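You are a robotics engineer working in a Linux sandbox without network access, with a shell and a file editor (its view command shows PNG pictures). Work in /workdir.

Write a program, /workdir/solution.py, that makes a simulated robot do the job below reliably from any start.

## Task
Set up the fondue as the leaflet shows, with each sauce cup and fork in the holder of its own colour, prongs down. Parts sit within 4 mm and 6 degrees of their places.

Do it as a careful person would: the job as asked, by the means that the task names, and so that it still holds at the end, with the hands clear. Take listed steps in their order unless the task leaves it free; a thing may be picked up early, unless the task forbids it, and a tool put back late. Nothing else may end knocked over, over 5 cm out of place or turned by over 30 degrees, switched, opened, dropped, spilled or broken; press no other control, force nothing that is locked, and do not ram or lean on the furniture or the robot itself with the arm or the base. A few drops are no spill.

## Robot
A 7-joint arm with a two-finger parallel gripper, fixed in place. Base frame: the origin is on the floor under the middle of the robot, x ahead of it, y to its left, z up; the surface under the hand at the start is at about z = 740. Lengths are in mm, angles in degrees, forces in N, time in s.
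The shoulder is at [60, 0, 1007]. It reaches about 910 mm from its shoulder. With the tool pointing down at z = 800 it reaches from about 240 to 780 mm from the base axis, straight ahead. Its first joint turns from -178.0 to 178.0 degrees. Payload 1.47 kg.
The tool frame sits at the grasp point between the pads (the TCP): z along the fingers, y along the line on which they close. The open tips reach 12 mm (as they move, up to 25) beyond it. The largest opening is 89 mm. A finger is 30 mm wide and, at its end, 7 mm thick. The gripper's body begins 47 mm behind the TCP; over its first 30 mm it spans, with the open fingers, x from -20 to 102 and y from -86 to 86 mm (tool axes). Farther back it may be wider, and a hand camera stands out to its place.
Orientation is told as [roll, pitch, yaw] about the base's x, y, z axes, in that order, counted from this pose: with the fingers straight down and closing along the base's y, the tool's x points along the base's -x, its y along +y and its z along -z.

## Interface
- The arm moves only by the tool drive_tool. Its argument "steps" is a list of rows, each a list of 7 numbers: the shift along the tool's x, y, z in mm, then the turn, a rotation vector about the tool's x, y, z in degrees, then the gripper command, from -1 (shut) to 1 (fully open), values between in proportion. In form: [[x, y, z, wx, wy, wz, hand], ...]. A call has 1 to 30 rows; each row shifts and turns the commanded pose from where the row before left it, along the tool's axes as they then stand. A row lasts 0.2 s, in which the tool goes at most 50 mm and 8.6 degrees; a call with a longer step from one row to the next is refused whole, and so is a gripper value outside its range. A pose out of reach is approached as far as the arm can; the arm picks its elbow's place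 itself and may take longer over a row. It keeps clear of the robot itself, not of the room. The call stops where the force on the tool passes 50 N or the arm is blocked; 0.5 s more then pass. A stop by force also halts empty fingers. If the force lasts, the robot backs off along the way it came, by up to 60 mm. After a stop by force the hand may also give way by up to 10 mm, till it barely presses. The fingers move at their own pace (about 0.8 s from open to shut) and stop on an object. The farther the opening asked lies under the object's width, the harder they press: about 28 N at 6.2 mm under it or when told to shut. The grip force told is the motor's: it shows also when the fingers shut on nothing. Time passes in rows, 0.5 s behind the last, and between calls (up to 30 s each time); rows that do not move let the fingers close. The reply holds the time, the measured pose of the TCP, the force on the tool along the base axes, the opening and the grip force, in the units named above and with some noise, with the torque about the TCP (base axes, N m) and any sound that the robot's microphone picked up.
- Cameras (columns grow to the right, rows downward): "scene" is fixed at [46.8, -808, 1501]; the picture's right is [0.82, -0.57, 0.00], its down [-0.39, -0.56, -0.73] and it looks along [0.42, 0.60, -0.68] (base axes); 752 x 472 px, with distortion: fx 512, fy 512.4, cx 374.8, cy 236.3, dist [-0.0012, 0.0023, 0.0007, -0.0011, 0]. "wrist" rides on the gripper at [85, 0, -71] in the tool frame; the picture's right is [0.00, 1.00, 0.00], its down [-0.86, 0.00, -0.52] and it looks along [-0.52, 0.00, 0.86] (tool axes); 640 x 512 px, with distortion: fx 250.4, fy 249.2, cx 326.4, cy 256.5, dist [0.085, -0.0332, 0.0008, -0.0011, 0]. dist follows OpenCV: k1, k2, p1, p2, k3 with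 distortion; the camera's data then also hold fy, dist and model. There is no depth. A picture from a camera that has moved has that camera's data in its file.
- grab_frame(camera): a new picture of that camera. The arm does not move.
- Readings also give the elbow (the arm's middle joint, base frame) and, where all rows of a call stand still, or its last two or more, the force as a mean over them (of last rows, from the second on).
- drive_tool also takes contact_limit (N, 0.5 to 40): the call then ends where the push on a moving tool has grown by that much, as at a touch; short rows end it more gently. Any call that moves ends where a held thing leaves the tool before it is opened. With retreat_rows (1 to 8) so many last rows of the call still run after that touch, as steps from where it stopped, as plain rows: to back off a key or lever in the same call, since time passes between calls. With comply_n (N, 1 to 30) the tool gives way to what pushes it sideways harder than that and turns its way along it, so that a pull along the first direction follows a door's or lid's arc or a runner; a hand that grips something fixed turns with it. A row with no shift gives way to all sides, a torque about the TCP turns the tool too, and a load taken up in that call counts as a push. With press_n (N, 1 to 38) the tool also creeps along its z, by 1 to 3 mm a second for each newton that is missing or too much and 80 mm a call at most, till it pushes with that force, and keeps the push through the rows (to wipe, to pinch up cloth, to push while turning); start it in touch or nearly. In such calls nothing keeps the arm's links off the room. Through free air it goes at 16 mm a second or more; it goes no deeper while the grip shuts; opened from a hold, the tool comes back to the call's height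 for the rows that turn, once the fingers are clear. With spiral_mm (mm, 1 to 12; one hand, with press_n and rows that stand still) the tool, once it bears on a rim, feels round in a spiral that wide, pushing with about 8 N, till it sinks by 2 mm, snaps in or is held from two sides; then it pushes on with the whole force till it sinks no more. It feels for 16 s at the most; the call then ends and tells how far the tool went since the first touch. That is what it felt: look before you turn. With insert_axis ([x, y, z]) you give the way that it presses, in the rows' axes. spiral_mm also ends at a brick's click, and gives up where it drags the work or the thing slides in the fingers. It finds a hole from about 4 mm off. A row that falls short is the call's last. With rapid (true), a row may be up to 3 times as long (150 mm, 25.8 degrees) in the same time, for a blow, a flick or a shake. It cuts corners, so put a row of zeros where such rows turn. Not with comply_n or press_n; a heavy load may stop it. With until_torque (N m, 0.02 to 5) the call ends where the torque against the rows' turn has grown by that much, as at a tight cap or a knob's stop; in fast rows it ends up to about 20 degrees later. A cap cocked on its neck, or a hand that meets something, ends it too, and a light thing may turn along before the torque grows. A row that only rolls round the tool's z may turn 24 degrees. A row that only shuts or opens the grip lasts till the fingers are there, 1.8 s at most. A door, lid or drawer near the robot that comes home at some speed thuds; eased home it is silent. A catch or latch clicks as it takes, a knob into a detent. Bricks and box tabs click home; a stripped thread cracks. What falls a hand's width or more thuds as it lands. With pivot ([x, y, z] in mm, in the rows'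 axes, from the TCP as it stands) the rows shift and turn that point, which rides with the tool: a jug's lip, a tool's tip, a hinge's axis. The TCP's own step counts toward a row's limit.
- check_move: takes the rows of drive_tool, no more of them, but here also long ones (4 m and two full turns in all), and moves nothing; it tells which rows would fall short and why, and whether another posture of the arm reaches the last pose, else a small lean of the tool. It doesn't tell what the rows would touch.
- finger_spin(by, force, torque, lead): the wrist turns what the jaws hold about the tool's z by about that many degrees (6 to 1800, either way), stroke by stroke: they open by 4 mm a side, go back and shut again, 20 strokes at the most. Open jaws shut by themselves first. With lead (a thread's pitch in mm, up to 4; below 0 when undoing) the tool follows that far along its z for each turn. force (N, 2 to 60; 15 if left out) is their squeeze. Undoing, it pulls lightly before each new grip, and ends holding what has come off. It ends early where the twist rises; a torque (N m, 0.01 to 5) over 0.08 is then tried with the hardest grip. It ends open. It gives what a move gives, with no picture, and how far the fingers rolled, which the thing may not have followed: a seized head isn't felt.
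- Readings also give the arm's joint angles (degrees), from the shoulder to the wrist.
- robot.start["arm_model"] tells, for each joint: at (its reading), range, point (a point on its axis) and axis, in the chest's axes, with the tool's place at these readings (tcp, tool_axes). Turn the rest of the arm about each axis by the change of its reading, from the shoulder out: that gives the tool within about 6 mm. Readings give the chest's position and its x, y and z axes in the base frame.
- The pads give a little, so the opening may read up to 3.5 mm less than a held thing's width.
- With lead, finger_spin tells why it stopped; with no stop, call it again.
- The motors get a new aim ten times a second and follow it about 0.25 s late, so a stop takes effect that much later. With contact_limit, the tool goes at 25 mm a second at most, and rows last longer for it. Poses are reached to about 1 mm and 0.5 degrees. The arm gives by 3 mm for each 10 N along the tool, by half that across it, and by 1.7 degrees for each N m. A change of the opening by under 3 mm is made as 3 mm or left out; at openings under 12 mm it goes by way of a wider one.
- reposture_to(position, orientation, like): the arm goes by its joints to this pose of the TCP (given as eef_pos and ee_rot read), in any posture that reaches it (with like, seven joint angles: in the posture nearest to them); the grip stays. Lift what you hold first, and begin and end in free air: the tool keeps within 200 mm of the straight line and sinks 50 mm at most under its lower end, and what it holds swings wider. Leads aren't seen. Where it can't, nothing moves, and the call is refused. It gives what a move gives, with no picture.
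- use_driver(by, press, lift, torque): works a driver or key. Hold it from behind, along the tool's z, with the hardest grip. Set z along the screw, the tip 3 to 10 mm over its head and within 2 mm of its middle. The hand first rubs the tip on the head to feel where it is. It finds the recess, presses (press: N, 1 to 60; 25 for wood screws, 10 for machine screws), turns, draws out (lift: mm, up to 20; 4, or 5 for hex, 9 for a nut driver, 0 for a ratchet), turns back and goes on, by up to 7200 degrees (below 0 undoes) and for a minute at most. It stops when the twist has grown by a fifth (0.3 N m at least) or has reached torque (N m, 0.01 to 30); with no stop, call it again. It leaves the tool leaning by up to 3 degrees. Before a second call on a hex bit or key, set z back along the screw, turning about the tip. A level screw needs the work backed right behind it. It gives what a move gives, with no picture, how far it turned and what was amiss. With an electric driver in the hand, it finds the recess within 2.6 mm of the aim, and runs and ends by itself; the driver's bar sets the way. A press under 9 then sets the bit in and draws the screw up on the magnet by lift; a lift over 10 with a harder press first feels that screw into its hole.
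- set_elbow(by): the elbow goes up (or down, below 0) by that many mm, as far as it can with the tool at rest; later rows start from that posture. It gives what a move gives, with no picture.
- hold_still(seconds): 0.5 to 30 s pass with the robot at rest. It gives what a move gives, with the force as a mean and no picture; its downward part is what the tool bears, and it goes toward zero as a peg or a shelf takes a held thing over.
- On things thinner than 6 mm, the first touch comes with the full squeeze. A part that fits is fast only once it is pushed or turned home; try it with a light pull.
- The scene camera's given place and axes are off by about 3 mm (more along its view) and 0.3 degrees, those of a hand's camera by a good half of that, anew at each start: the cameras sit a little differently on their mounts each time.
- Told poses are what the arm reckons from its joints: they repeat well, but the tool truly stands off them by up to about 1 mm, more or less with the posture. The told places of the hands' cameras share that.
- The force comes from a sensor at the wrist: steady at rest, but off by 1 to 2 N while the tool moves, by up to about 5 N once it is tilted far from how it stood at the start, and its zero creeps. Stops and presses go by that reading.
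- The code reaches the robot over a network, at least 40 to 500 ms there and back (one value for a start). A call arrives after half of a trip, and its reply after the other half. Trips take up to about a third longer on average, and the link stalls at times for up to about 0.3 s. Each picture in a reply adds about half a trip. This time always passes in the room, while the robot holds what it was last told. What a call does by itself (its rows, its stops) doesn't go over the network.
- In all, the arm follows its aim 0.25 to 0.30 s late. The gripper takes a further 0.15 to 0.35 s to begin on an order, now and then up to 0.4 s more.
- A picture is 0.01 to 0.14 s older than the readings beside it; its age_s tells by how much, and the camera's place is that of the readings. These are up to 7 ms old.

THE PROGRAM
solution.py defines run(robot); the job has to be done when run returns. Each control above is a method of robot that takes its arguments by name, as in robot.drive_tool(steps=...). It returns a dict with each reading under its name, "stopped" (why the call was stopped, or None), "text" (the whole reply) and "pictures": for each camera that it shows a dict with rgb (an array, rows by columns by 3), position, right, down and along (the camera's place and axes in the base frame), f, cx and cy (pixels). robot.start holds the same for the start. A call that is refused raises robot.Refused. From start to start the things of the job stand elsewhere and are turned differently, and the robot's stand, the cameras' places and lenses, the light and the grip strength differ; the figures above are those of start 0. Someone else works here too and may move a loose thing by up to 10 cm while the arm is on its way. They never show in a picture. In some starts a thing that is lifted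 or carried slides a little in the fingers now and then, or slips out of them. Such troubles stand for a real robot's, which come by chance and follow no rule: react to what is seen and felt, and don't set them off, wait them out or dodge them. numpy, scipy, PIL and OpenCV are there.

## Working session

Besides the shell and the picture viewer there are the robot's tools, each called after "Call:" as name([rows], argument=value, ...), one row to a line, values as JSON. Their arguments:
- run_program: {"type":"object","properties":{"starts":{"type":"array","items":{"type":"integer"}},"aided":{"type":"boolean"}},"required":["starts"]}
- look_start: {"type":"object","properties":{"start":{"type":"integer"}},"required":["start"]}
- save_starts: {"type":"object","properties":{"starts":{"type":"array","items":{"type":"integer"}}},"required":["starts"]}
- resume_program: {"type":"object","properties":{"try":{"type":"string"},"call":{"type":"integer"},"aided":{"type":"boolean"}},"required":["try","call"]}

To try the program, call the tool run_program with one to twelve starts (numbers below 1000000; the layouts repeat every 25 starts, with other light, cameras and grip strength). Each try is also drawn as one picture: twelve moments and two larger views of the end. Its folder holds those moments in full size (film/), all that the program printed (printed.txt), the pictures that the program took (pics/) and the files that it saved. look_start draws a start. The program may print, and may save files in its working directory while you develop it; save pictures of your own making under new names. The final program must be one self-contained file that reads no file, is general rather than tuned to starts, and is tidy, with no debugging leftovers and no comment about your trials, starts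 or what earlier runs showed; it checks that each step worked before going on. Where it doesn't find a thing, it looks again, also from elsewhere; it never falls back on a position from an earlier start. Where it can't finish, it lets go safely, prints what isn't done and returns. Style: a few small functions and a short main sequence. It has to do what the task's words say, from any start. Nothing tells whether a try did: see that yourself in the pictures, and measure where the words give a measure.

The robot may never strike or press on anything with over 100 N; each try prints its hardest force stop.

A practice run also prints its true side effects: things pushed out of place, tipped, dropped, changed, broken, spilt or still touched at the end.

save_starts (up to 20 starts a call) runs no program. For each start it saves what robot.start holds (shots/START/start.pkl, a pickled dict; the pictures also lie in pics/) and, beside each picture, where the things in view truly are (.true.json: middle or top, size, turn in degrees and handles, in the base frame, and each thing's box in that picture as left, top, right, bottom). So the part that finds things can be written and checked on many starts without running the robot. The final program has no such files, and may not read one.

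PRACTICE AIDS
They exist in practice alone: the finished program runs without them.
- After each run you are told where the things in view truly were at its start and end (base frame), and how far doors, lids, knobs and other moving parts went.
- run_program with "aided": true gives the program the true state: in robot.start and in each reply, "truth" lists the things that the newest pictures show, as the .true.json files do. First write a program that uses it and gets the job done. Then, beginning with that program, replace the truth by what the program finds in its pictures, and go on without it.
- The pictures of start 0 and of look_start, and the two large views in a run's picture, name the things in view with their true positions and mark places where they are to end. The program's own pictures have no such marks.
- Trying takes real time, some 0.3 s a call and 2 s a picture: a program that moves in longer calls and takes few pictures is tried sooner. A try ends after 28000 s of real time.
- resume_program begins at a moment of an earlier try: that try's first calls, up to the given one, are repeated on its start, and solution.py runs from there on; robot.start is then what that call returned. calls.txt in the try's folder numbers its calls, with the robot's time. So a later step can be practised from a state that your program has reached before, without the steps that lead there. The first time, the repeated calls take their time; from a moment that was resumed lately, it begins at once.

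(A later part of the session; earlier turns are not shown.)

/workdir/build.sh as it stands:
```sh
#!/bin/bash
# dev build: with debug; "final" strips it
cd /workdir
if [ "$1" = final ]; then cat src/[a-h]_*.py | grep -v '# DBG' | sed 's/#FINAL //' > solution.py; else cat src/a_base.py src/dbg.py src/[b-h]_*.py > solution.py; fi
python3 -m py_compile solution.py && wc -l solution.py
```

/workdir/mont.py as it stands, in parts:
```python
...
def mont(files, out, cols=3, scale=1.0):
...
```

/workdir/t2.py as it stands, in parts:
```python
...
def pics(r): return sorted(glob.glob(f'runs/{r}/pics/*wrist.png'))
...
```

```bash
cd /workdir && cat src/g_job.py
```

```text
# ---------------------------------------------------------------- finding things

PLAIN, SURE, LIKELY = 0.33, 0.24, 0.08  # scores of a sighting
# Camera stations: place in the slab's frame, heading and tilt of the hand.
OVER_SLAB = [(10, 70, 270, 270, 15), (70, 0, 270, 180, 15), (10, -70, 270, 90, 15)]
OVER_TABLE = [(40, 200, 370, 110, 15), (80, 330, 370, 200, 15), (20, -260, 370, 250, 15), (70, -350, 370, 170, 15)]
OVER_RIM = [(0, 480, 400, 250, 10), (180, 280, 400, 190, 30), (-40, 100, 420, 100, 10), (-40, -100, 420, 260, 10),
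            (180, -280, 400, 170, 30), (0, -480, 400, 110, 10)]


def look_from(bench, frame, x, y, z, heading, tilt):
    """A view from a station given in a frame, or from as near to it as the arm gets."""
    tool = frame @ shift(x, y, z) @ turn(z=heading) @ turn(y=tilt) @ DOWN @ shift(*-bench.optics.place[:3, 3])
    inward = np.sign(500 - np.hypot(*tool[:2, 3])) * np.array(polar(1, bearing(tool[:3, 3])))
    tools = (shift(*inward * distance) @ tool for distance in range(0, 400, 25))
    travel(bench, *islice((tool for tool in tools if bench.arm.chain.posture(tool) is not None), 5))
    return bench.look()


def look_around(bench, point, height=290):
    """Views of a point from the robot's side and from both flanks."""
    frame = shift(*point[:2], min(point[2], TABLE + 120) + height) @ turn(z=bearing(point))
    return [look_from(bench, frame, *station) for station in ((-20, 80, 0, 250, 15), (30, 0, 0, 180, 18), (-20, -80, 0, 110, 15))]


def locate(bench, thing, views, middle, reach, fallen=False):
    """The best pose and its score for the thing as it is laid out, or also as it may have fallen."""
    taken = np.array([[0, 0, 0], *(other.middle() for other in bench.known(without=thing))])
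    for view in views:
        view.hide(bench.bulk(without=thing), -6)
    shape, rest = thing.shape, shift(z=TABLE) @ (np.eye(4) if thing.rest is None else thing.rest)
    level, score = best_of(shape, views, search_level(shape, views, rest, middle, reach), FLAT, taken)
    found = [(level, 1.15 * score)]
    if fallen:
        found += [best_of(shape, views, search_fallen(shape, views, middle, reach), FREE, taken)]
        found += [settle(shape, views, thing.pose, FREE / 3)] if thing.pose is not None else []
    pose, score = max(found, key=last)
    if thing.reversible and lean(pose) > 90:
        pose = pose @ shift(*2 * shape.middle()) @ turn(x=180)
    log("  spot", thing.name, len(views), reach, [round(float(f[1]), 2) for f in found], ERR(thing, pose))  # DBG
    DRAW(views[-1], thing, pose)  # DBG
    return pose @ turn(z=bearing(pose[2, :2])) if thing.period == 15 and lean(pose) > 5 else pose, score


def spot(bench, thing, views, middle, reach):
    """Searches the views for the thing as it is laid out; tells whether it was found."""
    pose, score = locate(bench, thing, views, middle, reach)
    if score > SURE:
        thing.pose, thing.berth = pose, None if thing.mount is None else put(pose, thing.mount)
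    return score > SURE


def find(bench, part):
    """Looks for the part around where it was, then all over the table. A doubtful sighting gets a closer look."""
    bench.arm.set_opening(89)
    middle = bench.slab.middle() if part.pose is None else part.middle()
    views, found = look_around(bench, middle), []
    for stations, reach in (([], 170), (OVER_TABLE, 800), (OVER_RIM, 800)):
        views += [look_from(bench, bench.slab.pose, *station) for station in stations]
        pose, score = locate(bench, part, views, middle, reach, fallen=True)
        if stations or score < PLAIN:
            near = put(pose, part.shape.middle())
            pose, score = locate(bench, part, look_around(bench, near, 250), near, 80, fallen=True)
        found.append((pose, score))
        if score > SURE:
            break
    pose, score = max(found, key=last)
    if score < 2 * LIKELY:
        raise Trouble(f"the {part.name} is nowhere to be seen")
    part.pose = pose


def find_slab(bench):
    """Finds the slab; gives the views used."""
    scene = bench.robot.start["pictures"]["scene"]
    middle = np.array(scene["position"]) + np.array(scene["along"]) * (TABLE - scene["position"][2]) / scene["along"][2]
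    views = []
    for aside in (0, 25, -25):
        views.append(look_from(bench, shift(z=TABLE) @ turn(z=bearing(middle) + aside), 560, 0, 400, 180, 18))
        if spot(bench, bench.slab, views, middle, 500):
            return views
    raise Trouble("the slab is nowhere to be seen")


def balance_colours(bench, views):
    """Takes the camera's colour cast from the grey stone of the slab."""
    bare = put(bench.slab.pose, np.r_[circle(SLAB_TOP, 88, count=60), circle(SLAB_TOP, 46, count=30)])
    stone = np.median(np.vstack([view.image[view.cells(view.pixels(bare)[0])] for view in views]), 0)
    bench.optics.balance = stone.mean() / stone


def survey(bench):
    """Finds everything on the table, and how the camera truly sits on the hand."""
    slab, (leaflet, bowl) = bench.slab, bench.others
    unwind(bench)
    views = find_slab(bench)
    balance_colours(bench, views[-1:])
    views += [look_from(bench, slab.pose, *station) for station in OVER_TABLE]
    if not spot(bench, leaflet, views, slab.pose[:3, 3], 600):
        views += [look_from(bench, slab.pose, *station) for station in OVER_RIM]
        spot(bench, leaflet, views, slab.pose[:3, 3], 600)
    close = [views[0]] + [look_from(bench, slab.pose, *station) for station in OVER_SLAB]
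    views += close[1:]
    close[0].free = close[0].hand
    slab.pose = fit(slab.shape, close, slab.pose, (*FLAT, 1.5, 1.5, 2.5, 0.2, 0.2, 0.2), reaches=(6, 4, 3, 2, 2, 1.5))[0]
    log("SLAB", ERR(slab, slab.pose), bench.optics.error[:3, 3], rotvec(bench.optics.error))  # DBG
    balance_colours(bench, close[1:])
    for stations in ([], [], OVER_RIM, []):
        missing = [part for part in bench.parts if part.pose is None]
        views += [look_from(bench, slab.pose, *station) for station in stations if missing]
        for thing in sorted(missing, key=lambda part: -len(part.shape.bulk)) + [bowl] * (bowl.pose is None):
            spot(bench, thing, views, slab.pose[:3, 3], 750)
    for part in bench.parts:
        if part.pose is None:
            find(bench, part)


def refit(bench, thing, view, spread, frame=None):
    """The thing's pose near the noted one in a view, or None if it does not show there."""
    view.hide(bench.bulk(without=thing))
    pose, score = settle(thing.shape, [view], thing.pose, np.array(spread), frame)
    log("  refit", thing.name, score, "moved", (pose - thing.pose)[:3, 3], rotvec(pose @ inv(thing.pose)), ERR(thing, pose))  # DBG
    DRAW(view, thing, pose)  # DBG
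    return pose if score > LIKELY else None


# ---------------------------------------------------------------- the steps

FEELING = [(0, 0), *((1.7, angle) for angle in (0, 180, 60, 240, 120, 300)),
           *((3.4, angle) for angle in (0, 180, 45, 225, 135, 315, 90, 270)), (5.5, 0), (5.5, 180)]


def approach(bench, part):
    """Brings the open hand over the part, as last seen from there; gives the grip."""
    for _ in range(5):
        if abs(bench.arm.joints[2]) > 80:
            unwind(bench)
        grip = choose_grip(bench, part)
        planned = part.pose
        bench.arm.set_opening(part.width + part.spare)
        travel(bench, planned @ grip)
        pose = refit(bench, part, bench.look(), (3, 3, 0.7, 0, 0, 3 if part.period > 15 or lean(planned) > 20 else 0))
        if pose is None:
            find(bench, part)
            continue
        part.pose = pose
        if gap(planned @ grip, pose @ grip) < 6:
            return grip
    raise Trouble(f"the {part.name} does not stay in sight")


def lower(arm, tool, beyond=0):
    """Goes level to above the tool pose, then down to it or beyond till a touch; gives the height left above it."""
    arm.slide(shift(z=arm.aim[2, 3] - tool[2, 3]) @ tool)
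    arm.slide(shift(z=-beyond) @ tool, 3 if beyond else 5, contact_limit=4 if beyond else 5)
    return arm.pose[2, 3] - tool[2, 3]


def pick(bench, part):
    arm = bench.arm
    grip = approach(bench, part)
    if lower(arm, part.pose @ grip) > 3:
        raise Trouble(f"the fingers met something beside the {part.name}")
    arm.set_opening(0)
    bench.held, bench.grip = part, inv(part.pose) @ arm.pose
    check_hold(bench)


def holding(bench):
    return bench.held is not None and abs(bench.arm.opening - bench.held.width) < 3


def check_hold(bench):
    if not holding(bench):
        raise Trouble(f"the {bench.held.name} is not in the fingers")


def measure(bench):
    """Sees how the held part lies in the fingers; gives the small shift with which the slab shows from here."""
    part, view = bench.held, bench.look()
    part.pose = view.tool @ inv(bench.grip)
    play = CROSS_PLAY if abs(bench.grip[2, 2]) < 0.6 else part.play
    for _ in range(3):
        before, pose = part.pose, refit(bench, part, view, play, view.tool @ shift(z=12))
        part.pose = before if pose is None else pose
        if gap(before, part.pose) < 4:
            break
    bench.grip = inv(part.pose) @ view.tool
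    pose = refit(bench, bench.slab, view, (1.2, 1.2, 0.5, 0, 0, 0.3))
    return np.eye(4) if pose is None else pose @ inv(bench.slab.pose)


def insert(bench, part):
    """Carries the held part to its seat and feels it in."""
    arm, ground = bench.arm, bench.ground(without=part)
    seats = [seat for _, seat in sorted(turns(bench, ground, part, bench.slab.pose @ part.seat, bench.grip), key=first)[:6]]
    if not seats:
        raise Trouble(f"the {part.name} has to be laid down and taken anew")
    seat = seats[travel(bench, *(seat @ bench.grip for seat in seats))]
    for count, (distance, angle) in enumerate(FEELING):
        check_hold(bench)
        if count % 4 < 2:
            drift = measure(bench)
        tool = drift @ seat @ bench.grip
        height = lower(arm, shift(*polar(distance, angle + bearing(tool[:3, 1]) + 90)) @ tool, part.depth + 3)
        log("  feel", part.name, count, bool(arm.stopped), height)  # DBG
        check_hold(bench)
        if not arm.stopped:
            rise_clear(bench)
        elif height < part.depth:
            return
        else:
            arm.lift(7)
    raise Trouble(f"the {part.name} does not go into its seat")


def balance(bench, fork):
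    """Lets the fork go between barely open fingers, and takes and rights it again as long as it tips."""
    arm, tool = bench.arm, bench.arm.aim
    foot = tool @ inv(bench.grip)
    for _ in range(15):
        arm.set_opening(fork.width + 5.5)
        arm.wait(1.5)
        fork.pose = foot
        pose = refit(bench, fork, bench.look(), (0.3, 0.3, 0.3, 1.2, 2, 0), foot)
        along, aside = (0, 0) if pose is None else put(inv(foot) @ pose, [0, 0, 200])[:2]
        log("  sway", along, aside, -np.degrees(np.arcsin(arm.pose[2, 1])), np.degrees(inv(foot)[:2, 2]))  # DBG
        if abs(along) < 4.5 and abs(aside) < 2.4:
            return
        arm.slide(foot @ turn(y=np.degrees(along / 200)) @ bench.grip, 3)
        arm.set_opening(0)
        check_hold(bench)
        foot = foot @ turn(0.15 * np.sign(aside) * (abs(along) < 4.5), -0.25 * np.sign(along) * (abs(along) > 2))
        arm.slide(foot @ bench.grip, 3)


def release(bench):
    """Opens the fingers and takes the hand up, clear of everything."""
    arm, part = bench.arm, bench.held
    part.pose, bench.held = arm.pose @ inv(bench.grip), None
    arm.set_opening(part.width + part.spare - 4)
    rise_clear(bench)


def at_seat(bench, part):
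    """Whether the part's noted pose is in its seat. Rods have some play in theirs."""
    error = inv(bench.slab.pose @ part.seat) @ part.pose
    aside = np.hypot(*put(error, [0, 0, min(part.shape.middle()[2], 50)])[:2])
    spin = wrap(bearing(error[:3, 0]), part.period) * (part.period > 15)
    return (aside < 2.4 + part.depth / 2.5 and abs(error[2, 3]) < max(part.depth, 2.8)
            and lean(error) < 2.5 + part.depth / 2 and abs(spin) < 4.5)


def confirm(bench, part):
    """Whether the part shows in its seat, from where the hand is or else from three sides."""
    pose = refit(bench, part, bench.look(), (1.2, 1.2, 1, 1.5, 1.5, 1))
    part.pose = part.pose if pose is None else pose
    log("  confirm", part.name, (inv(bench.slab.pose @ part.seat) @ part.pose)[:3, 3], lean(part.pose), "TRUE", SEATERR(bench, part))  # DBG
    if pose is None or not at_seat(bench, part):
        log("NOTE doubt", part.name)  # DBG
        with suppress(Trouble):
            find(bench, part)
    return at_seat(bench, part)


def set_aside(bench):
    """Takes the held part down onto a free piece of the table: upright, or lying if it is held across."""
    part, crowd = bench.held, bench.obstacles(without=bench.held)[:, :2]
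    spots = put(bench.slab.pose, lattice(range(-90, 91, 30), range(-420, 421, 30), [0]))
    spots = sorted(spots, key=lambda at: gap(shift(*at), bench.arm.aim) / 20 - min(np.hypot(*(crowd - at[:2]).T).min(), 150))
    rest = turn(z=-bearing(-bench.grip[:3, 2]))
    if part.rest is not None and abs(bench.grip[2, 2]) < 0.75:
        rest = shift(z=6) @ turn(y=-90) @ shift(*-part.shape.middle()) @ rest
    tools = [shift(*at) @ turn(z=bearing(at) + angle) @ rest @ bench.grip for at in spots[:3] for angle in (0, 180, 90, 270)]
    tools = [tool for tool in tools if bench.arm.chain.posture(tool) is not None]
    lower(bench.arm, tools[travel(bench, *tools)], 8)


def let_go(bench):
    """Sets down what is still in the fingers, and takes the hand up."""
    try:
        if holding(bench):
            set_aside(bench)
    except (Trouble, bench.robot.Refused):
        if holding(bench):
            bench.arm.slide(shift(z=TABLE - bench.arm.aim[2, 3]) @ bench.arm.aim, 4, contact_limit=4)
    if bench.held is not None:
        release(bench)
    rise_clear(bench)


def install(bench, part):
    """Puts one part into its seat, starting over where something goes wrong."""
    for _ in range(8):
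        log("PART", part.name)  # DBG
        try:
            pick(bench, part)
            insert(bench, part)
            if part.tippy:
                balance(bench, part)
            release(bench)
        except (Trouble, bench.robot.Refused) as trouble:
            print(f"{part.name}: {trouble}") if "stopped on its way" not in str(trouble) else 0  # DBG
            #FINAL print(f"{part.name}: {trouble}")
            log("TROUBLE", trouble)  # DBG
            let_go(bench)
            find(bench, part)
            part.seated = at_seat(bench, part)
        else:
            part.seated = confirm(bench, part)
        if part.seated:
            return
    raise Trouble(f"the {part.name} could not be set in its place")


def run(robot):
    bench = Bench(robot)
    try:
        survey(bench)
        for part in bench.parts:
            install(bench, part)
    except (Trouble, robot.Refused) as trouble:
        print(f"Stopped: {trouble}.")
        let_go(bench)
    bench.arm.lift(80)
    bench.look()  # DBG
    for part in bench.parts: log("END", part.name, SEATERR(bench, part))  # DBG
    left = [part.name for part in bench.parts if not part.seated]
    print("Not done: " + ", ".join(left) if left else "The fondue is set up.")
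```

```bash
cd /workdir && cp -r src src_v2b && sed -i 's/abs(aside) < 2.4:/abs(aside) < 2.0:/' src/g_job.py && ./build.sh final && cat summ.py bal.py drops.py exp_drop.py && ls runs | tail -5 && ls runs/$(ls runs | tail -1)
```

```text
1212 solution.py
import sys,glob,re
# short account of the unusual lines in the logs of a run number
for d in sorted(glob.glob(f'runs/{sys.argv[1]}_*')):
    L=open(d+'/log.txt').read().split('\n'); print('==',d); part=''
    for i,l in enumerate(L):
        if l.startswith('PART'): part=l[5:]
        s=None
        if re.match('TROUBLE|DROP|LOST|  REFUSED|NOTE',l): s=l
        elif l.startswith('  feel') and not re.search(r' 0 True',l): s=l
        elif l.startswith('  spot') and part: s=l
        elif l.startswith('   read') and ('left the' in l or 'thud' in l or 'sound' in l.lower()): s=l
        elif l.startswith('  refit') and part:
            m=re.search(r'moved \[(.*?)\] \[(.*?)\]( err \[(.*?)\])?',l); f=lambda t:max(abs(float(x)) for x in t.split())
            if (m.group(4) and f(m.group(4))>2.9) or (f(m.group(1))>2.5 and 'fork' not in l): s=l
        elif l.startswith('END') and '[' in l:
            m=re.search(r'\[(.*?)\]',l)
            if max(abs(float(x)) for x in m.group(1).split())>(7.5 if 'fork' in l else 2.5): s=l
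        if s: print(i,part[:12],'|',re.sub(' +',' ',s)[:170])
import sys,glob,re
for d in sorted(glob.glob(f'runs/{sys.argv[1]}_*')):
    out=d; part=''
    for l in open(d+'/log.txt').read().split('\n'):
        l=re.sub(' +',' ',l).strip(); w=l.split()
        if l.startswith('PART'): part=l
        if 'fork' not in part: continue
        if l.startswith('PART'): out+='\n'+w[1][:3]
        elif l.startswith('plan'): out+=' g'+w[-1]
        elif l.startswith('feel') and w[-3]!='0': out+=' f'
        elif l.startswith('sway'): out+=' (%.0f,%.1f r%.1f)'%tuple(map(float,w[1:4]))
        elif l.startswith('confirm'): m=re.search(r'\] (\S+) TRUE ?(.*?)( yaw.*)?$',l); out+=f' => {float(m[1]):.1f} {m[2]}'
        elif l.startswith(('TROUBLE','NOTE')): out+=' !'+l[:50]
        elif l.startswith('END') and 'fork' in l: out+='\n'+l
    print(out)
import sys,glob,re
for d in sorted(glob.glob(f'runs/{sys.argv[1]}_*')):
    print('==',d); out=''; prev=None
    for l in open(d+'/log.txt').read().split('\n'):
        l=re.sub(' +',' ',l).strip(); s=None
        if l.startswith('DROP'): m=re.match(r'DROP (.*?) (\d+) (\d+) \[(.*)\]',l); s=f'\n{m[1][:14]} {m[2]}/{m[3]} z{float(m[4].split()[2]):.0f}:'
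        elif l.startswith('spot') and out: m=re.match(r'spot .*? (\d+) (\d+) (\[.*?\])( err (\[.*\]) tilt (.*))?',l); s=f' S{m[1]}{m[3]}'.replace(', ','/').replace('0.','.')+(f' e{max(abs(float(x)) for x in m[5][1:-1].split()):.0f} t{m[6]}' if m[4] else '')
        elif l.startswith('plan') and out: s=' p'+''.join(l.split()[-2:])
        elif l.startswith('TROUBLE') and 'on its way' not in l: s=' !'+' '.join(l.split()[-9:])[:22]
        elif l.startswith('feel') and out: s=f' f{float(l.split()[-1]):.0f}'
        elif l.startswith('confirm') and out: s=' C'
        elif l.startswith(('LOST','NOTE doubt','NOTE st','NOTE unw')) and out: s=' '+l[:10]
        if s and (s not in out.split('\n')[-1] or s.startswith((' f',' C','\n'))) : out+=s
    print(out)


# test only: lets each part fall once, somewhere on its way
_RNG = np.random.default_rng()
_follow, _insert = Arm.follow, insert
_ARMED = []
def follow(self, poses, **options):
    if not _ARMED or len(poses) < 8: return _follow(self, poses, **options)
    part = _ARMED.pop(); k = int(_RNG.integers(1, len(poses) - 1))
    if k > 4: _follow(self, poses[:k - 4])
    rows = []
    for i in range(max(k - 4, 0), min(k + 3, len(poses))):
        step, self.aim = inv(self.aim) @ poses[i], poses[i]
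        rows.append([*map(float, step[:3, 3]), *map(float, rotvec(step)), float((part.width + 8) / 44.5 - 1) if i >= k - 1 else -1.0])
    self.read(self.robot.drive_tool(steps=rows)); self.aim = self.pose
    self.robot.hold_still(seconds=1.0)
    self.set_opening(0)
    log("DROP", part.name, k, len(poses), self.pose[:3, 3], self.opening)
    return False
Arm.follow = follow
def insert(bench, part):
    if not hasattr(part, "dropped") and _RNG.random() < CHANCE(part): _ARMED.append(part)
    part.dropped = True
    _insert(bench, part)
CHANCE = lambda part: 1
def run(robot):
    bench = Bench(robot)
    survey(bench)
    for part in bench.parts:
        try: install(bench, part)
        except Trouble as trouble:
            log("LOST", part.name, trouble, _true(part, part.pose[:3, 3])); let_go(bench)
    look_from(bench, bench.slab.pose, 0, 0, 420, 180, 18)
    for part in bench.parts: log("END", part.name, SEATERR(bench, part))
031_start212
032_start212
033_start212
034_start212
035_start212
calls.txt
film
film.png
fits.pkl
log.txt
pics
printed.txt
solution.py
```

Call:
run_program(starts=[302,307,316,322])

```text
start 302: the program ran to its end; ended at 724 s after 373 calls; force stops 0; side effects: none; picture: runs/036_start302/film.png
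truly, at the start (base frame, mm): soapstone fondue slab middle [480.0, 11.0, 784.0], turned -89.0 degrees; burner cup middle [642.0, 215.0, 749.0], turned -58.0 degrees; fuel tin middle [705.0, 332.0, 756.0], turned -156.0 degrees; burner crown middle [547.0, 275.0, 748.0], turned -80.0 degrees; iron leg middle [671.0, -218.0, 798.0], turned -98.0 degrees; iron leg middle [664.0, -268.0, 798.0], turned -98.0 degrees; iron leg middle [657.0, -317.0, 798.0], turned -98.0 degrees; pot ring middle [382.0, 441.0, 748.0], turned 166.0 degrees; fondue pot middle [410.0, 271.0, 777.0], turned 2.0 degrees; splash guard middle [634.0, 467.0, 756.0], turned -32.0 degrees; green sauce cup middle [348.0, -185.0, 758.0], turned -90.0 degrees; red sauce cup middle [334.0, -299.0, 758.0], turned 47.0 degrees; blue sauce cup middle [438.0, -470.0, 758.0], turned 83.0 degrees; yellow sauce cup middle [329.0, -476.0, 758.0], turned -42.0 degrees; blue fondue fork middle [436.0, -293.0, 762.0], turned -2.0 degrees; yellow fondue fork middle [478.0, -295.0, 762.0], turned -2.0 degrees
truly, at the end (base frame, mm): soapstone fondue slab middle [480.0, 11.0, 784.0], turned -89.0 degrees; iron leg middle [546.0, 12.0, 811.0], turned -9.0 degrees; pot ring middle [475.0, 2.0, 858.0], turned 151.0 degrees; fondue pot middle [479.0, 10.0, 897.0], turned 95.0 degrees; splash guard middle [479.0, 10.0, 945.0], turned -64.0 degrees; green sauce cup middle [560.0, -67.0, 776.0], turned -40.0 degrees; red sauce cup middle [400.0, 87.0, 776.0], turned 100.0 degrees; blue sauce cup middle [558.0, 90.0, 776.0], turned 111.0 degrees; blue fondue fork middle [603.0, 41.0, 868.0], turned -79.0 degrees; yellow fondue fork middle [460.0, -114.0, 868.0], turned 76.0 degrees; red fondue fork middle [456.0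, 133.0, 868.0], turned -43.0 degrees; green fondue fork middle [602.0, -21.0, 868.0], turned 76.0 degrees; leaflet middle [825.0, -71.0, 873.0], turned -92.0 degrees; leg block middle [664.0, -268.0, 753.0], turned -98.0 degrees
The fondue is set up.

start 307: the program ran to its end; ended at 829 s after 353 calls; force stops 0; side effects: none; picture: runs/036_start307/film.png
truly, at the start (base frame, mm): soapstone fondue slab middle [484.0, -137.0, 784.0], turned -95.0 degrees; burner cup middle [569.0, 196.0, 749.0], turned 97.0 degrees; fuel tin middle [561.0, 68.0, 756.0], turned -24.0 degrees; burner crown middle [677.0, 231.0, 748.0], turned 75.0 degrees; iron leg middle [677.0, -350.0, 798.0], turned -99.0 degrees; iron leg middle [669.0, -399.0, 798.0], turned -99.0 degrees; iron leg middle [661.0, -448.0, 798.0], turned -99.0 degrees; pot ring middle [380.0, 349.0, 748.0], turned 127.0 degrees; fondue pot middle [395.0, 119.0, 777.0], turned -9.0 degrees; splash guard middle [682.0, 364.0, 756.0], turned -103.0 degrees; green sauce cup middle [367.0, -345.0, 758.0], turned -74.0 degrees; red sauce cup middle [357.0, -425.0, 758.0], turned -92.0 degrees; blue sauce cup middle [351.0, -514.0, 758.0], turned -179.0 degrees; yellow sauce cup middle [374.0, -655.0, 758.0], turned 88.0 degrees; blue fondue fork middle [435.0, -465.0, 762.0], turned 0.0 degrees; yellow fondue fork middle [477.0, -465.0, 762.0], turned 0.0 degrees
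truly, at the end (base frame, mm): soapstone fondue slab middle [484.0, -137.0, 784.0], turned -95.0 degrees; burner cup middle [485.0, -137.0, 767.0], turned 73.0 degrees; burner crown middle [484.0, -137.0, 789.0], turned 44.0 degrees; iron leg middle [548.0, -143.0, 811.0], turned -45.0 degrees; iron leg middle [445.0, -190.0, 811.0], turned -90.0 degrees; pot ring middle [477.0, -145.0, 858.0], turned 144.0 degrees; fondue pot middle [481.0, -137.0, 897.0], turned -130.0 degrees; splash guard middle [482.0, -137.0, 945.0], turned -149.0 degrees; green sauce cup middle [557.0, -222.0, 776.0], turned -17.0 degrees; red sauce cup middle [413.0, -52.0, 776.0], turned 26.0 degrees; blue sauce cup middle [570.0, -65.0, 776.0], turned -138.0 degrees; yellow sauce cup middle [399.0, -209.0, 776.0], turned 116.0 degrees; blue fondue fork middle [608.0, -114.0, 868.0], turned -80.0 degrees; yellow fondue fork middle [453.0, -259.0, 868.0], turned 70.0 degrees; red fondue fork middle [473.0, -12.0, 868.0], turned -49.0 degrees; green fondue fork middle [605.0, -179.0, 868.0], turned 38.0 degrees
green fondue fork: there is no free way for the arm
The fondue is set up.

start 316: the program ran to its end; ended at 870 s after 409 calls; force stops 0; side effects: none; picture: runs/036_start316/film.png
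truly, at the start (base frame, mm): soapstone fondue slab middle [489.0, -68.0, 784.0], turned -89.0 degrees; burner cup middle [698.0, 271.0, 749.0], turned 180.0 degrees; fuel tin middle [675.0, 174.0, 756.0], turned -75.0 degrees; burner crown middle [599.0, 195.0, 748.0], turned -99.0 degrees; iron leg middle [671.0, -284.0, 798.0], turned -98.0 degrees; iron leg middle [664.0, -334.0, 798.0], turned -98.0 degrees; iron leg middle [657.0, -383.0, 798.0], turned -98.0 degrees; pot ring middle [415.0, 420.0, 748.0], turned 3.0 degrees; fondue pot middle [405.0, 182.0, 777.0], turned 2.0 degrees; splash guard middle [613.0, 419.0, 756.0], turned -24.0 degrees; green sauce cup middle [318.0, -289.0, 758.0], turned -13.0 degrees; red sauce cup middle [337.0, -412.0, 758.0], turned -61.0 degrees; blue sauce cup middle [491.0, -565.0, 758.0], turned -60.0 degrees; yellow sauce cup middle [347.0, -553.0, 758.0], turned 26.0 degrees; blue fondue fork middle [423.0, -349.0, 762.0], turned -1.0 degrees; yellow fondue fork middle [465.0, -350.0, 762.0], turned -1.0 degrees
truly, at the end (base frame, mm): soapstone fondue slab middle [489.0, -68.0, 784.0], turned -89.0 degrees; iron leg middle [554.0, -66.0, 810.0], turned -37.0 degrees; pot ring middle [484.0, -59.0, 858.0], turned 31.0 degrees; fondue pot middle [490.0, -69.0, 897.0], turned -89.0 degrees; splash guard middle [490.0, -68.0, 945.0], turned -71.0 degrees; green sauce cup middle [570.0, -145.0, 776.0], turned 40.0 degrees; red sauce cup middle [410.0, 10.0, 776.0], turned -32.0 degrees; blue sauce cup middle [567.0, 12.0, 776.0], turned -39.0 degrees; blue fondue fork middle [610.0, -32.0, 868.0], turned -104.0 degrees; yellow fondue fork middle [476.0, -190.0, 868.0], turned 104.0 degrees; red fondue fork middle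 [465.0, 55.0, 868.0], turned -44.0 degrees; green fondue fork middle [610.0, -97.0, 868.0], turned 77.0 degrees; leaflet middle [846.0, -45.0, 873.0], turned -84.0 degrees; leg block middle [664.0, -334.0, 753.0], turned -98.0 degrees; fork rest middle [486.0, -354.0, 751.0], turned -89.0 degrees
blue fondue fork: the blue fondue fork does not go into its seat
yellow fondue fork: the yellow fondue fork is not in the fingers
The fondue is set up.

start 322: the program ran to its end; ended at 770 s after 315 calls; force stops 0; side effects: none; picture: runs/036_start322/film.png
truly, at the start (base frame, mm): soapstone fondue slab middle [418.0, 365.0, 784.0], turned -44.0 degrees; burner cup middle [308.0, 542.0, 749.0], turned -62.0 degrees; fuel tin middle [281.0, 659.0, 756.0], turned -160.0 degrees; burner crown middle [366.0, 738.0, 748.0], turned 44.0 degrees; iron leg middle [695.0, 267.0, 798.0], turned -22.0 degrees; iron leg middle [741.0, 248.0, 798.0], turned -22.0 degrees; iron leg middle [788.0, 229.0, 798.0], turned -22.0 degrees; pot ring middle [21.0, 606.0, 748.0], turned -28.0 degrees; fondue pot middle [155.0, 455.0, 777.0], turned 41.0 degrees; splash guard middle [166.0, 771.0, 756.0], turned 101.0 degrees; green sauce cup middle [451.0, 100.0, 758.0], turned -54.0 degrees; red sauce cup middle [558.0, -5.0, 758.0], turned 113.0 degrees; blue sauce cup middle [747.0, -58.0, 758.0], turned 106.0 degrees; yellow sauce cup middle [628.0, -72.0, 758.0], turned -43.0 degrees; blue fondue fork middle [590.0, 68.0, 762.0], turned 45.0 degrees; yellow fondue fork middle [620.0, 98.0, 762.0], turned 45.0 degrees
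truly, at the end (base frame, mm): soapstone fondue slab middle [418.0, 365.0, 784.0], turned -44.0 degrees; burner cup middle [418.0, 365.0, 767.0], turned -104.0 degrees; burner crown middle [419.0, 366.0, 789.0], turned 54.0 degrees; iron leg middle [436.0, 303.0, 810.0], turned -11.0 degrees; iron leg middle [355.0, 381.0, 810.0], turned 33.0 degrees; iron leg middle [462.0, 411.0, 811.0], turned 0.0 degrees; pot ring middle [425.0, 373.0, 858.0], turned -44.0 degrees; fondue pot middle [417.0, 365.0, 896.0], turned -43.0 degrees; splash guard middle [418.0, 366.0, 945.0], turned 72.0 degrees; red sauce cup middle [307.0, 364.0, 776.0], turned 156.0 degrees; blue sauce cup middle [416.0, 477.0, 776.0], turned 147.0 degrees; yellow sauce cup middle [419.0, 254.0, 776.0], turned 50.0 degrees; blue fondue fork middle [478.0, 476.0, 868.0], turned -16.0 degrees; yellow fondue fork middle [492.0, 263.0, 868.0], turned 106.0 degrees; red fondue fork middle [316.0, 436.0, 868.0], turned 1.0 degrees; green fondue fork middle [526.0, 431.0, 868.0], turned 103.0 degrees
The fondue is set up.
```

View /workdir/runs/036_start307/film.png

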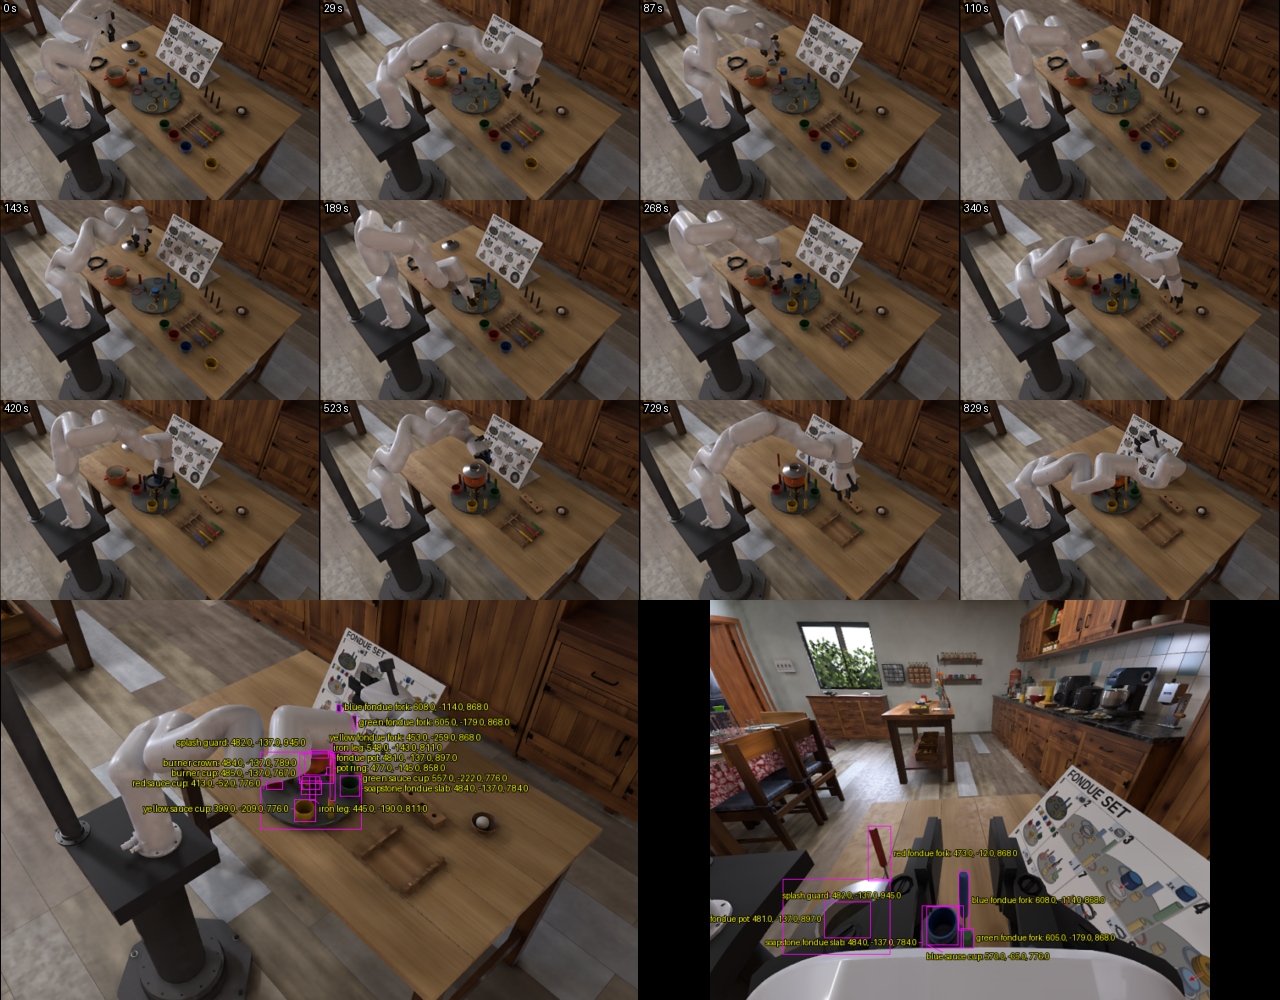

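```bash
cd /workdir && cat runs/036_start307/printed.txt && ls runs/036_start307 runs/036_start307/film && ls runs/036_start307/pics | wc -l && sed -n 1,5p runs/036_start307/calls.txt | cut -c1-250; cat mont.py dv.py
```

```text
green fondue fork: there is no free way for the arm
The fondue is set up.
runs/036_start307:
calls.txt
film
film.png
pics
printed.txt
solution.py

runs/036_start307/film:
00_0s.png
01_29s.png
02_87s.png
03_110s.png
04_143s.png
05_189s.png
06_268s.png
07_340s.png
08_420s.png
09_523s.png
10_729s.png
11_829s.png
162
1 1.4 s drive_tool
2 5.4 s reposture_to
3 9.7 s drive_tool
4 10.2 s grab_frame
5 15.8 s drive_tool
import sys, cv2, numpy as np
def mont(files, out, cols=3, scale=1.0):
    ims=[cv2.imread(f) if isinstance(f,str) else f for f in files]
    ims=[cv2.resize(i,None,fx=scale,fy=scale,interpolation=cv2.INTER_AREA if scale<1 else cv2.INTER_CUBIC) for i in ims]
    h=max(i.shape[0] for i in ims); w=max(i.shape[1] for i in ims)
    rows=(len(ims)+cols-1)//cols
    M=np.zeros((rows*h,cols*w,3),np.uint8)
    for k,i in enumerate(ims):
        M[k//cols*h:k//cols*h+i.shape[0],k%cols*w:k%cols*w+i.shape[1]]=i
    cv2.imwrite(out,M)
if __name__=='__main__':
    mont(sys.argv[4:],sys.argv[1],int(sys.argv[2]),float(sys.argv[3]))
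from dev import *
def run_views(d):
    """look number -> picture file"""
    fs=sorted(glob.glob(f'runs/{d}/pics/*_wrist.png'))
    return fs
def fits(d):
    out=[]
    with open(f'runs/{d}/fits.pkl','rb') as f:
        while True:
            try: out.append(pickle.load(f))
            except EOFError: return out
def view_of(d,n,opening):
    F=[f for f in fits(d) if f[0]<=n][-1]
    o=optics_for(d); o.error,o.balance=F[3],F[4]
    return View(load(run_views(d)[n]),o,opening)
def bright(im,g=1.3): return np.clip(255*(im/255*g)**0.8,0,255).astype(np.uint8)
RUNS1=['014_start200','014_start201']+[f'020_start20{i}' for i in range(2,8)]
def in_hand(d,name):
    F=fits(d); return [f for f,g in zip(F,F[1:]) if name in f[1] and g[1]=='slab' and g[0]==f[0]]
```

```bash
cd /workdir && export OMP_NUM_THREADS=1 && ls runs/036_start307/pics | head -8; ls runs/036_start307/pics/*_wrist.png | wc -l; grep -n grab_frame runs/036_start307/calls.txt | awk '{printf "%d:%s(%s) ", NR, $1, $2}'; cat dev.py
```

```text
000_scene.json
000_scene.png
000_wrist.json
000_wrist.png
005_wrist.json
005_wrist.png
008_wrist.json
008_wrist.png
80
1:4:4(10.2) 2:6:6(16.4) 3:8:8(22.0) 4:10:10(29.2) 5:12:12(34.3) 6:14:14(41.8) 7:16:16(47.1) 8:18:18(52.6) 9:21:21(87.2) 10:26:26(99.6) 11:31:31(108.0) 12:34:34(114.7) 13:39:39(125.8) 14:44:44(135.8) 15:47:47(143.8) 16:52:52(156.8) 17:57:57(166.5) 18:60:60(175.5) 19:65:65(189.3) 20:70:70(198.7) 21:73:73(206.0) 22:79:79(222.3) 23:84:84(231.1) 24:87:87(240.3) 25:93:93(256.6) 26:98:98(266.1) 27:101:101(273.3) 28:106:106(285.9) 29:111:111(294.6) 30:114:114(303.1) 31:119:119(315.8) 32:124:124(326.1) 33:127:127(333.1) 34:132:132(347.3) 35:137:137(357.8) 36:140:140(364.8) 37:145:145(377.7) 38:150:150(388.2) 39:153:153(396.9) 40:159:159(412.6) 41:164:164(422.2) 42:167:167(428.0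) 43:172:172(441.6) 44:177:177(451.0) 45:181:181(463.1) 46:187:187(478.5) 47:192:192(487.8) 48:195:195(497.0) 49:201:201(513.8) 50:206:206(527.7) 51:212:212(536.3) 52:218:218(545.7) 53:224:224(555.1) 54:230:230(564.7) 55:236:236(574.0) 56:239:239(578.6) 57:242:242(587.6) 58:248:248(604.8) 59:254:254(620.2) 60:260:260(629.2) 61:263:263(633.4) 62:268:268(647.4) 63:274:274(665.2) 64:279:279(678.8) 65:285:285(688.9) 66:288:288(693.2) 67:295:295(712.9) 68:297:297(717.8) 69:299:299(722.5) 70:302:302(733.1) 71:308:308(751.2) 72:313:313(765.5) 73:319:319(774.7) 74:325:325(783.9) 75:331:331(793.7) 76:337:337(803.0) 77:343:343(812.6) 78:349:349(822.5) 79:352:352(826.8) import glob, json, pickle, time, sys, os
for f in ('a_base','b_shapes','c_arm','d_vision','e_bench','f_plan','g_job'): exec(compile(open(f'/workdir/src/{f}.py').read(),f,'exec'))
from geo import load
from mont import mont
np.set_printoptions(precision=2,suppress=True,linewidth=200)
def log(*a): pass
SOUND=TRUTH=ERR=DRAW=SEATERR=log
def truth(n): return json.load(open(f'/workdir/shots/{n%25}/pics/000_scene.true.json'))['things']
def optics_for(d):
    o=Optics.__new__(Optics); o.place=np.eye(4); o.place[:3,3]=85,0,-71; o.place[:3,:3]=np.array([[0,1,0],[-.8571,0,-.5152],[-.5152,0,.8571]]).T
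    o.error,o.balance=np.eye(4),np.ones(3); return o
def overlay(view,items,crop=None,sc=2,gain=1.3,mask=False):
    im=np.clip(255*(view.lens['rgb'][:,:,::-1]/255*gain)**0.8,0,255).astype(np.uint8)
    if mask: im[cv2.Canny((view.free<4999).astype(np.uint8)*255,50,100)>0]=(0,0,255)
    o=np.zeros(2); size=(640*sc,512*sc)
    if crop is not None: o=view.pixels(np.array(crop[0],float))[0]-crop[1]; size=(2*crop[1]*sc,)*2
    im=cv2.warpAffine(im,np.array([[sc,0,-sc*o[0]],[0,sc,-sc*o[1]]]),tuple(map(int,size)),flags=cv2.INTER_CUBIC)
    for shape,pose in items:
        _,Q,_,seen=view.contour(shape,pose[None])
        for q in Q[seen]: cv2.circle(im,tuple(np.round((q-o)*sc*16).astype(int).tolist()),20,(255,255,0),-1,cv2.LINE_AA,4)
    return im
```

```bash
cd /workdir && P=runs/036_start307/pics; python3 mont.py v/a.png 3 0.7 $P/173_wrist.png $P/178_wrist.png $P/182_wrist.png $P/188_wrist.png $P/193_wrist.png $P/196_wrist.png $P/296_wrist.png $P/298_wrist.png $P/300_wrist.png; sed -n 170,196p runs/036_start307/calls.txt | tr '\n' ';'
```

```text
170 434.5 s drive_tool;171 441.1 s drive_tool;172 441.6 s grab_frame;173 443.8 s drive_tool;174 447.0 s drive_tool;175 448.6 s drive_tool;176 450.6 s drive_tool;177 451.0 s grab_frame;178 453.9 s drive_tool;179 461.0 s drive_tool;180 462.6 s drive_tool;181 463.1 s grab_frame;182 464.7 s drive_tool;183 466.9 s drive_tool;184 469.2 s drive_tool;185 476.4 s drive_tool;186 478.0 s drive_tool;187 478.5 s grab_frame;188 480.5 s drive_tool;189 484.0 s drive_tool;190 485.6 s drive_tool;191 487.2 s drive_tool;192 487.8 s grab_frame;193 490.4 s drive_tool;194 496.5 s drive_tool;195 497.0 s grab_frame;196 498.5 s drive_tool;[ WARN:0@0.019] global loadsave.cpp:275 findDecoder imread_('runs/036_start307/pics/178_wrist.png'): can't open/read file: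 check file path/integrity
[ WARN:0@0.019] global loadsave.cpp:275 findDecoder imread_('runs/036_start307/pics/182_wrist.png'): can't open/read file: check file path/integrity
[ WARN:0@0.019] global loadsave.cpp:275 findDecoder imread_('runs/036_start307/pics/188_wrist.png'): can't open/read file: check file path/integrity
[ WARN:0@0.019] global loadsave.cpp:275 findDecoder imread_('runs/036_start307/pics/193_wrist.png'): can't open/read file: check file path/integrity
[ WARN:0@0.019] global loadsave.cpp:275 findDecoder imread_('runs/036_start307/pics/196_wrist.png'): can't open/read file: check file path/integrity
[ WARN:0@0.019] global loadsave.cpp:275 findDecoder imread_('runs/036_start307/pics/296_wrist.png'): can't open/read file: check file path/integrity
[ WARN:0@0.019] global loadsave.cpp:275 findDecoder imread_('runs/036_start307/pics/298_wrist.png'): can't open/read file: check file path/integrity
[ WARN:0@0.019] global loadsave.cpp:275 findDecoder imread_('runs/036_start307/pics/300_wrist.png'): can't open/read file: check file path/integrity
Traceback (most recent call last):
  File "/workdir/mont.py", line 12, in <module>
    mont(sys.argv[4:],sys.argv[1],int(sys.argv[2]),float(sys.argv[3]))
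    ~~~~^^^^^^^^^^^^^^^^^^^^^^^^^^^^^^^^^^^^^^^^^^^^^^^^^^^^^^^^^^^^^^
  File "/workdir/mont.py", line 4, in mont
    ims=[cv2.resize(i,None,fx=scale,fy=scale,interpolation=cv2.INTER_AREA if scale<1 else cv2.INTER_CUBIC) for i in ims]
         ~~~~~~~~~~^^^^^^^^^^^^^^^^^^^^^^^^^^^^^^^^^^^^^^^^^^^^^^^^^^^^^^^^^^^^^^^^^^^^^^^^^^^^^^^^^^^^^^^
cv2.error: OpenCV(4.12.0) /io/opencv/modules/imgproc/src/resize.cpp:4208: error: (-215:Assertion failed) !ssize.empty() in function 'resize'
```

View /workdir/v/a.png

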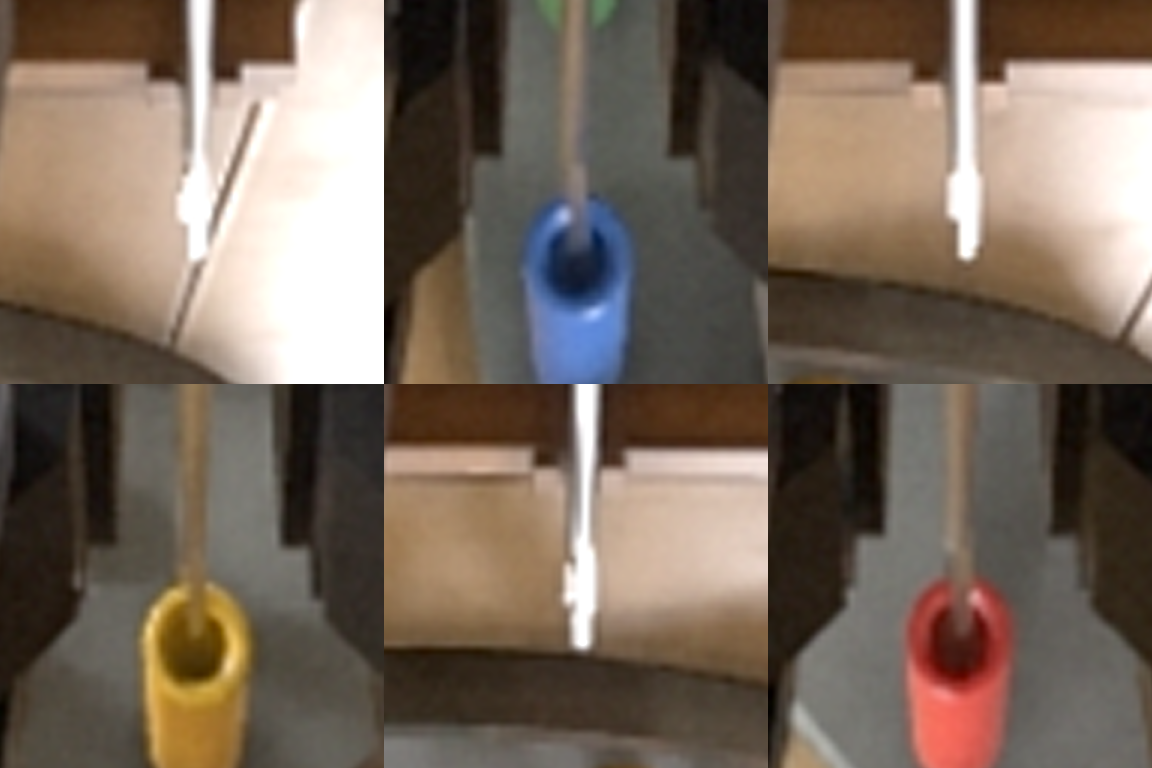

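```bash
cd /workdir && cat > pics.py <<'E'
import sys,glob
from mont import mont
# pics.py RUNDIR cols scale look numbers...
fs=sorted(glob.glob(f'runs/{sys.argv[1]}/pics/*_wrist.png'),key=lambda f:int(f.split('/')[-1].split('_')[0]))
mont([fs[int(n)] for n in sys.argv[4:]],'v/a.png',int(sys.argv[2]),float(sys.argv[3]))
E
python3 pics.py 036_start307 3 0.7 43 44 45 46 47 48 67 68 69
```

```text
(no output)
```

View /workdir/v/a.png

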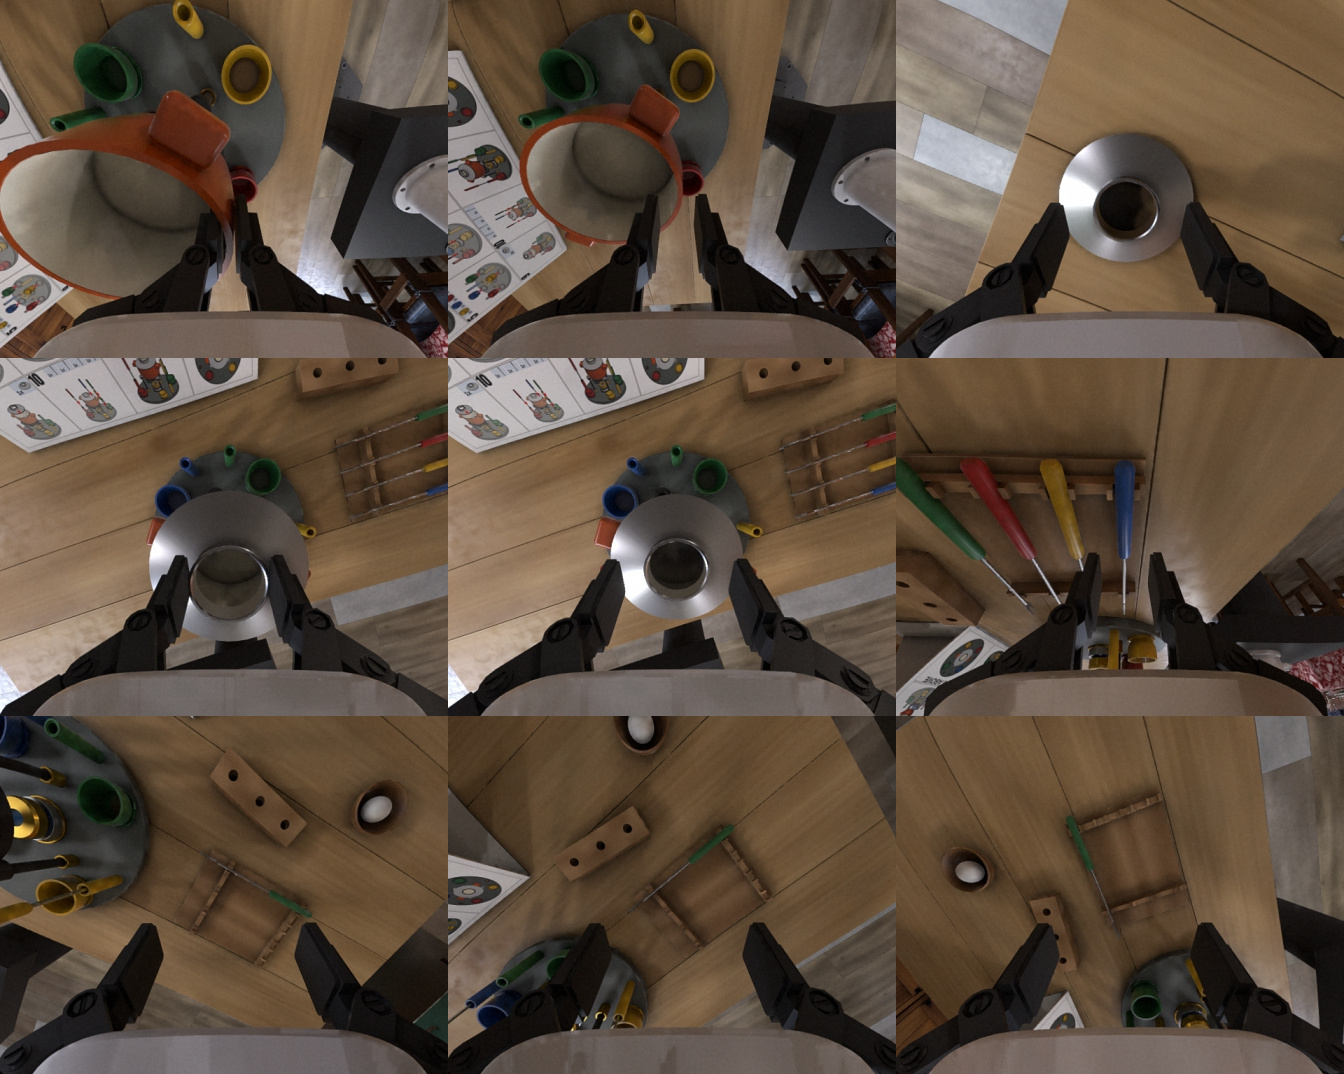

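```bash
cd /workdir && python3 pics.py 036_start307 4 0.55 49 56 58 60 61 62 63 65 66 67 70 71 72 75 78 79; python3 mont.py v/b.png 2 1.0 runs/036_start307/film/09_523s.png runs/036_start307/film/10_729s.png runs/036_start307/film/11_829s.png
```

```text
(no output)
```

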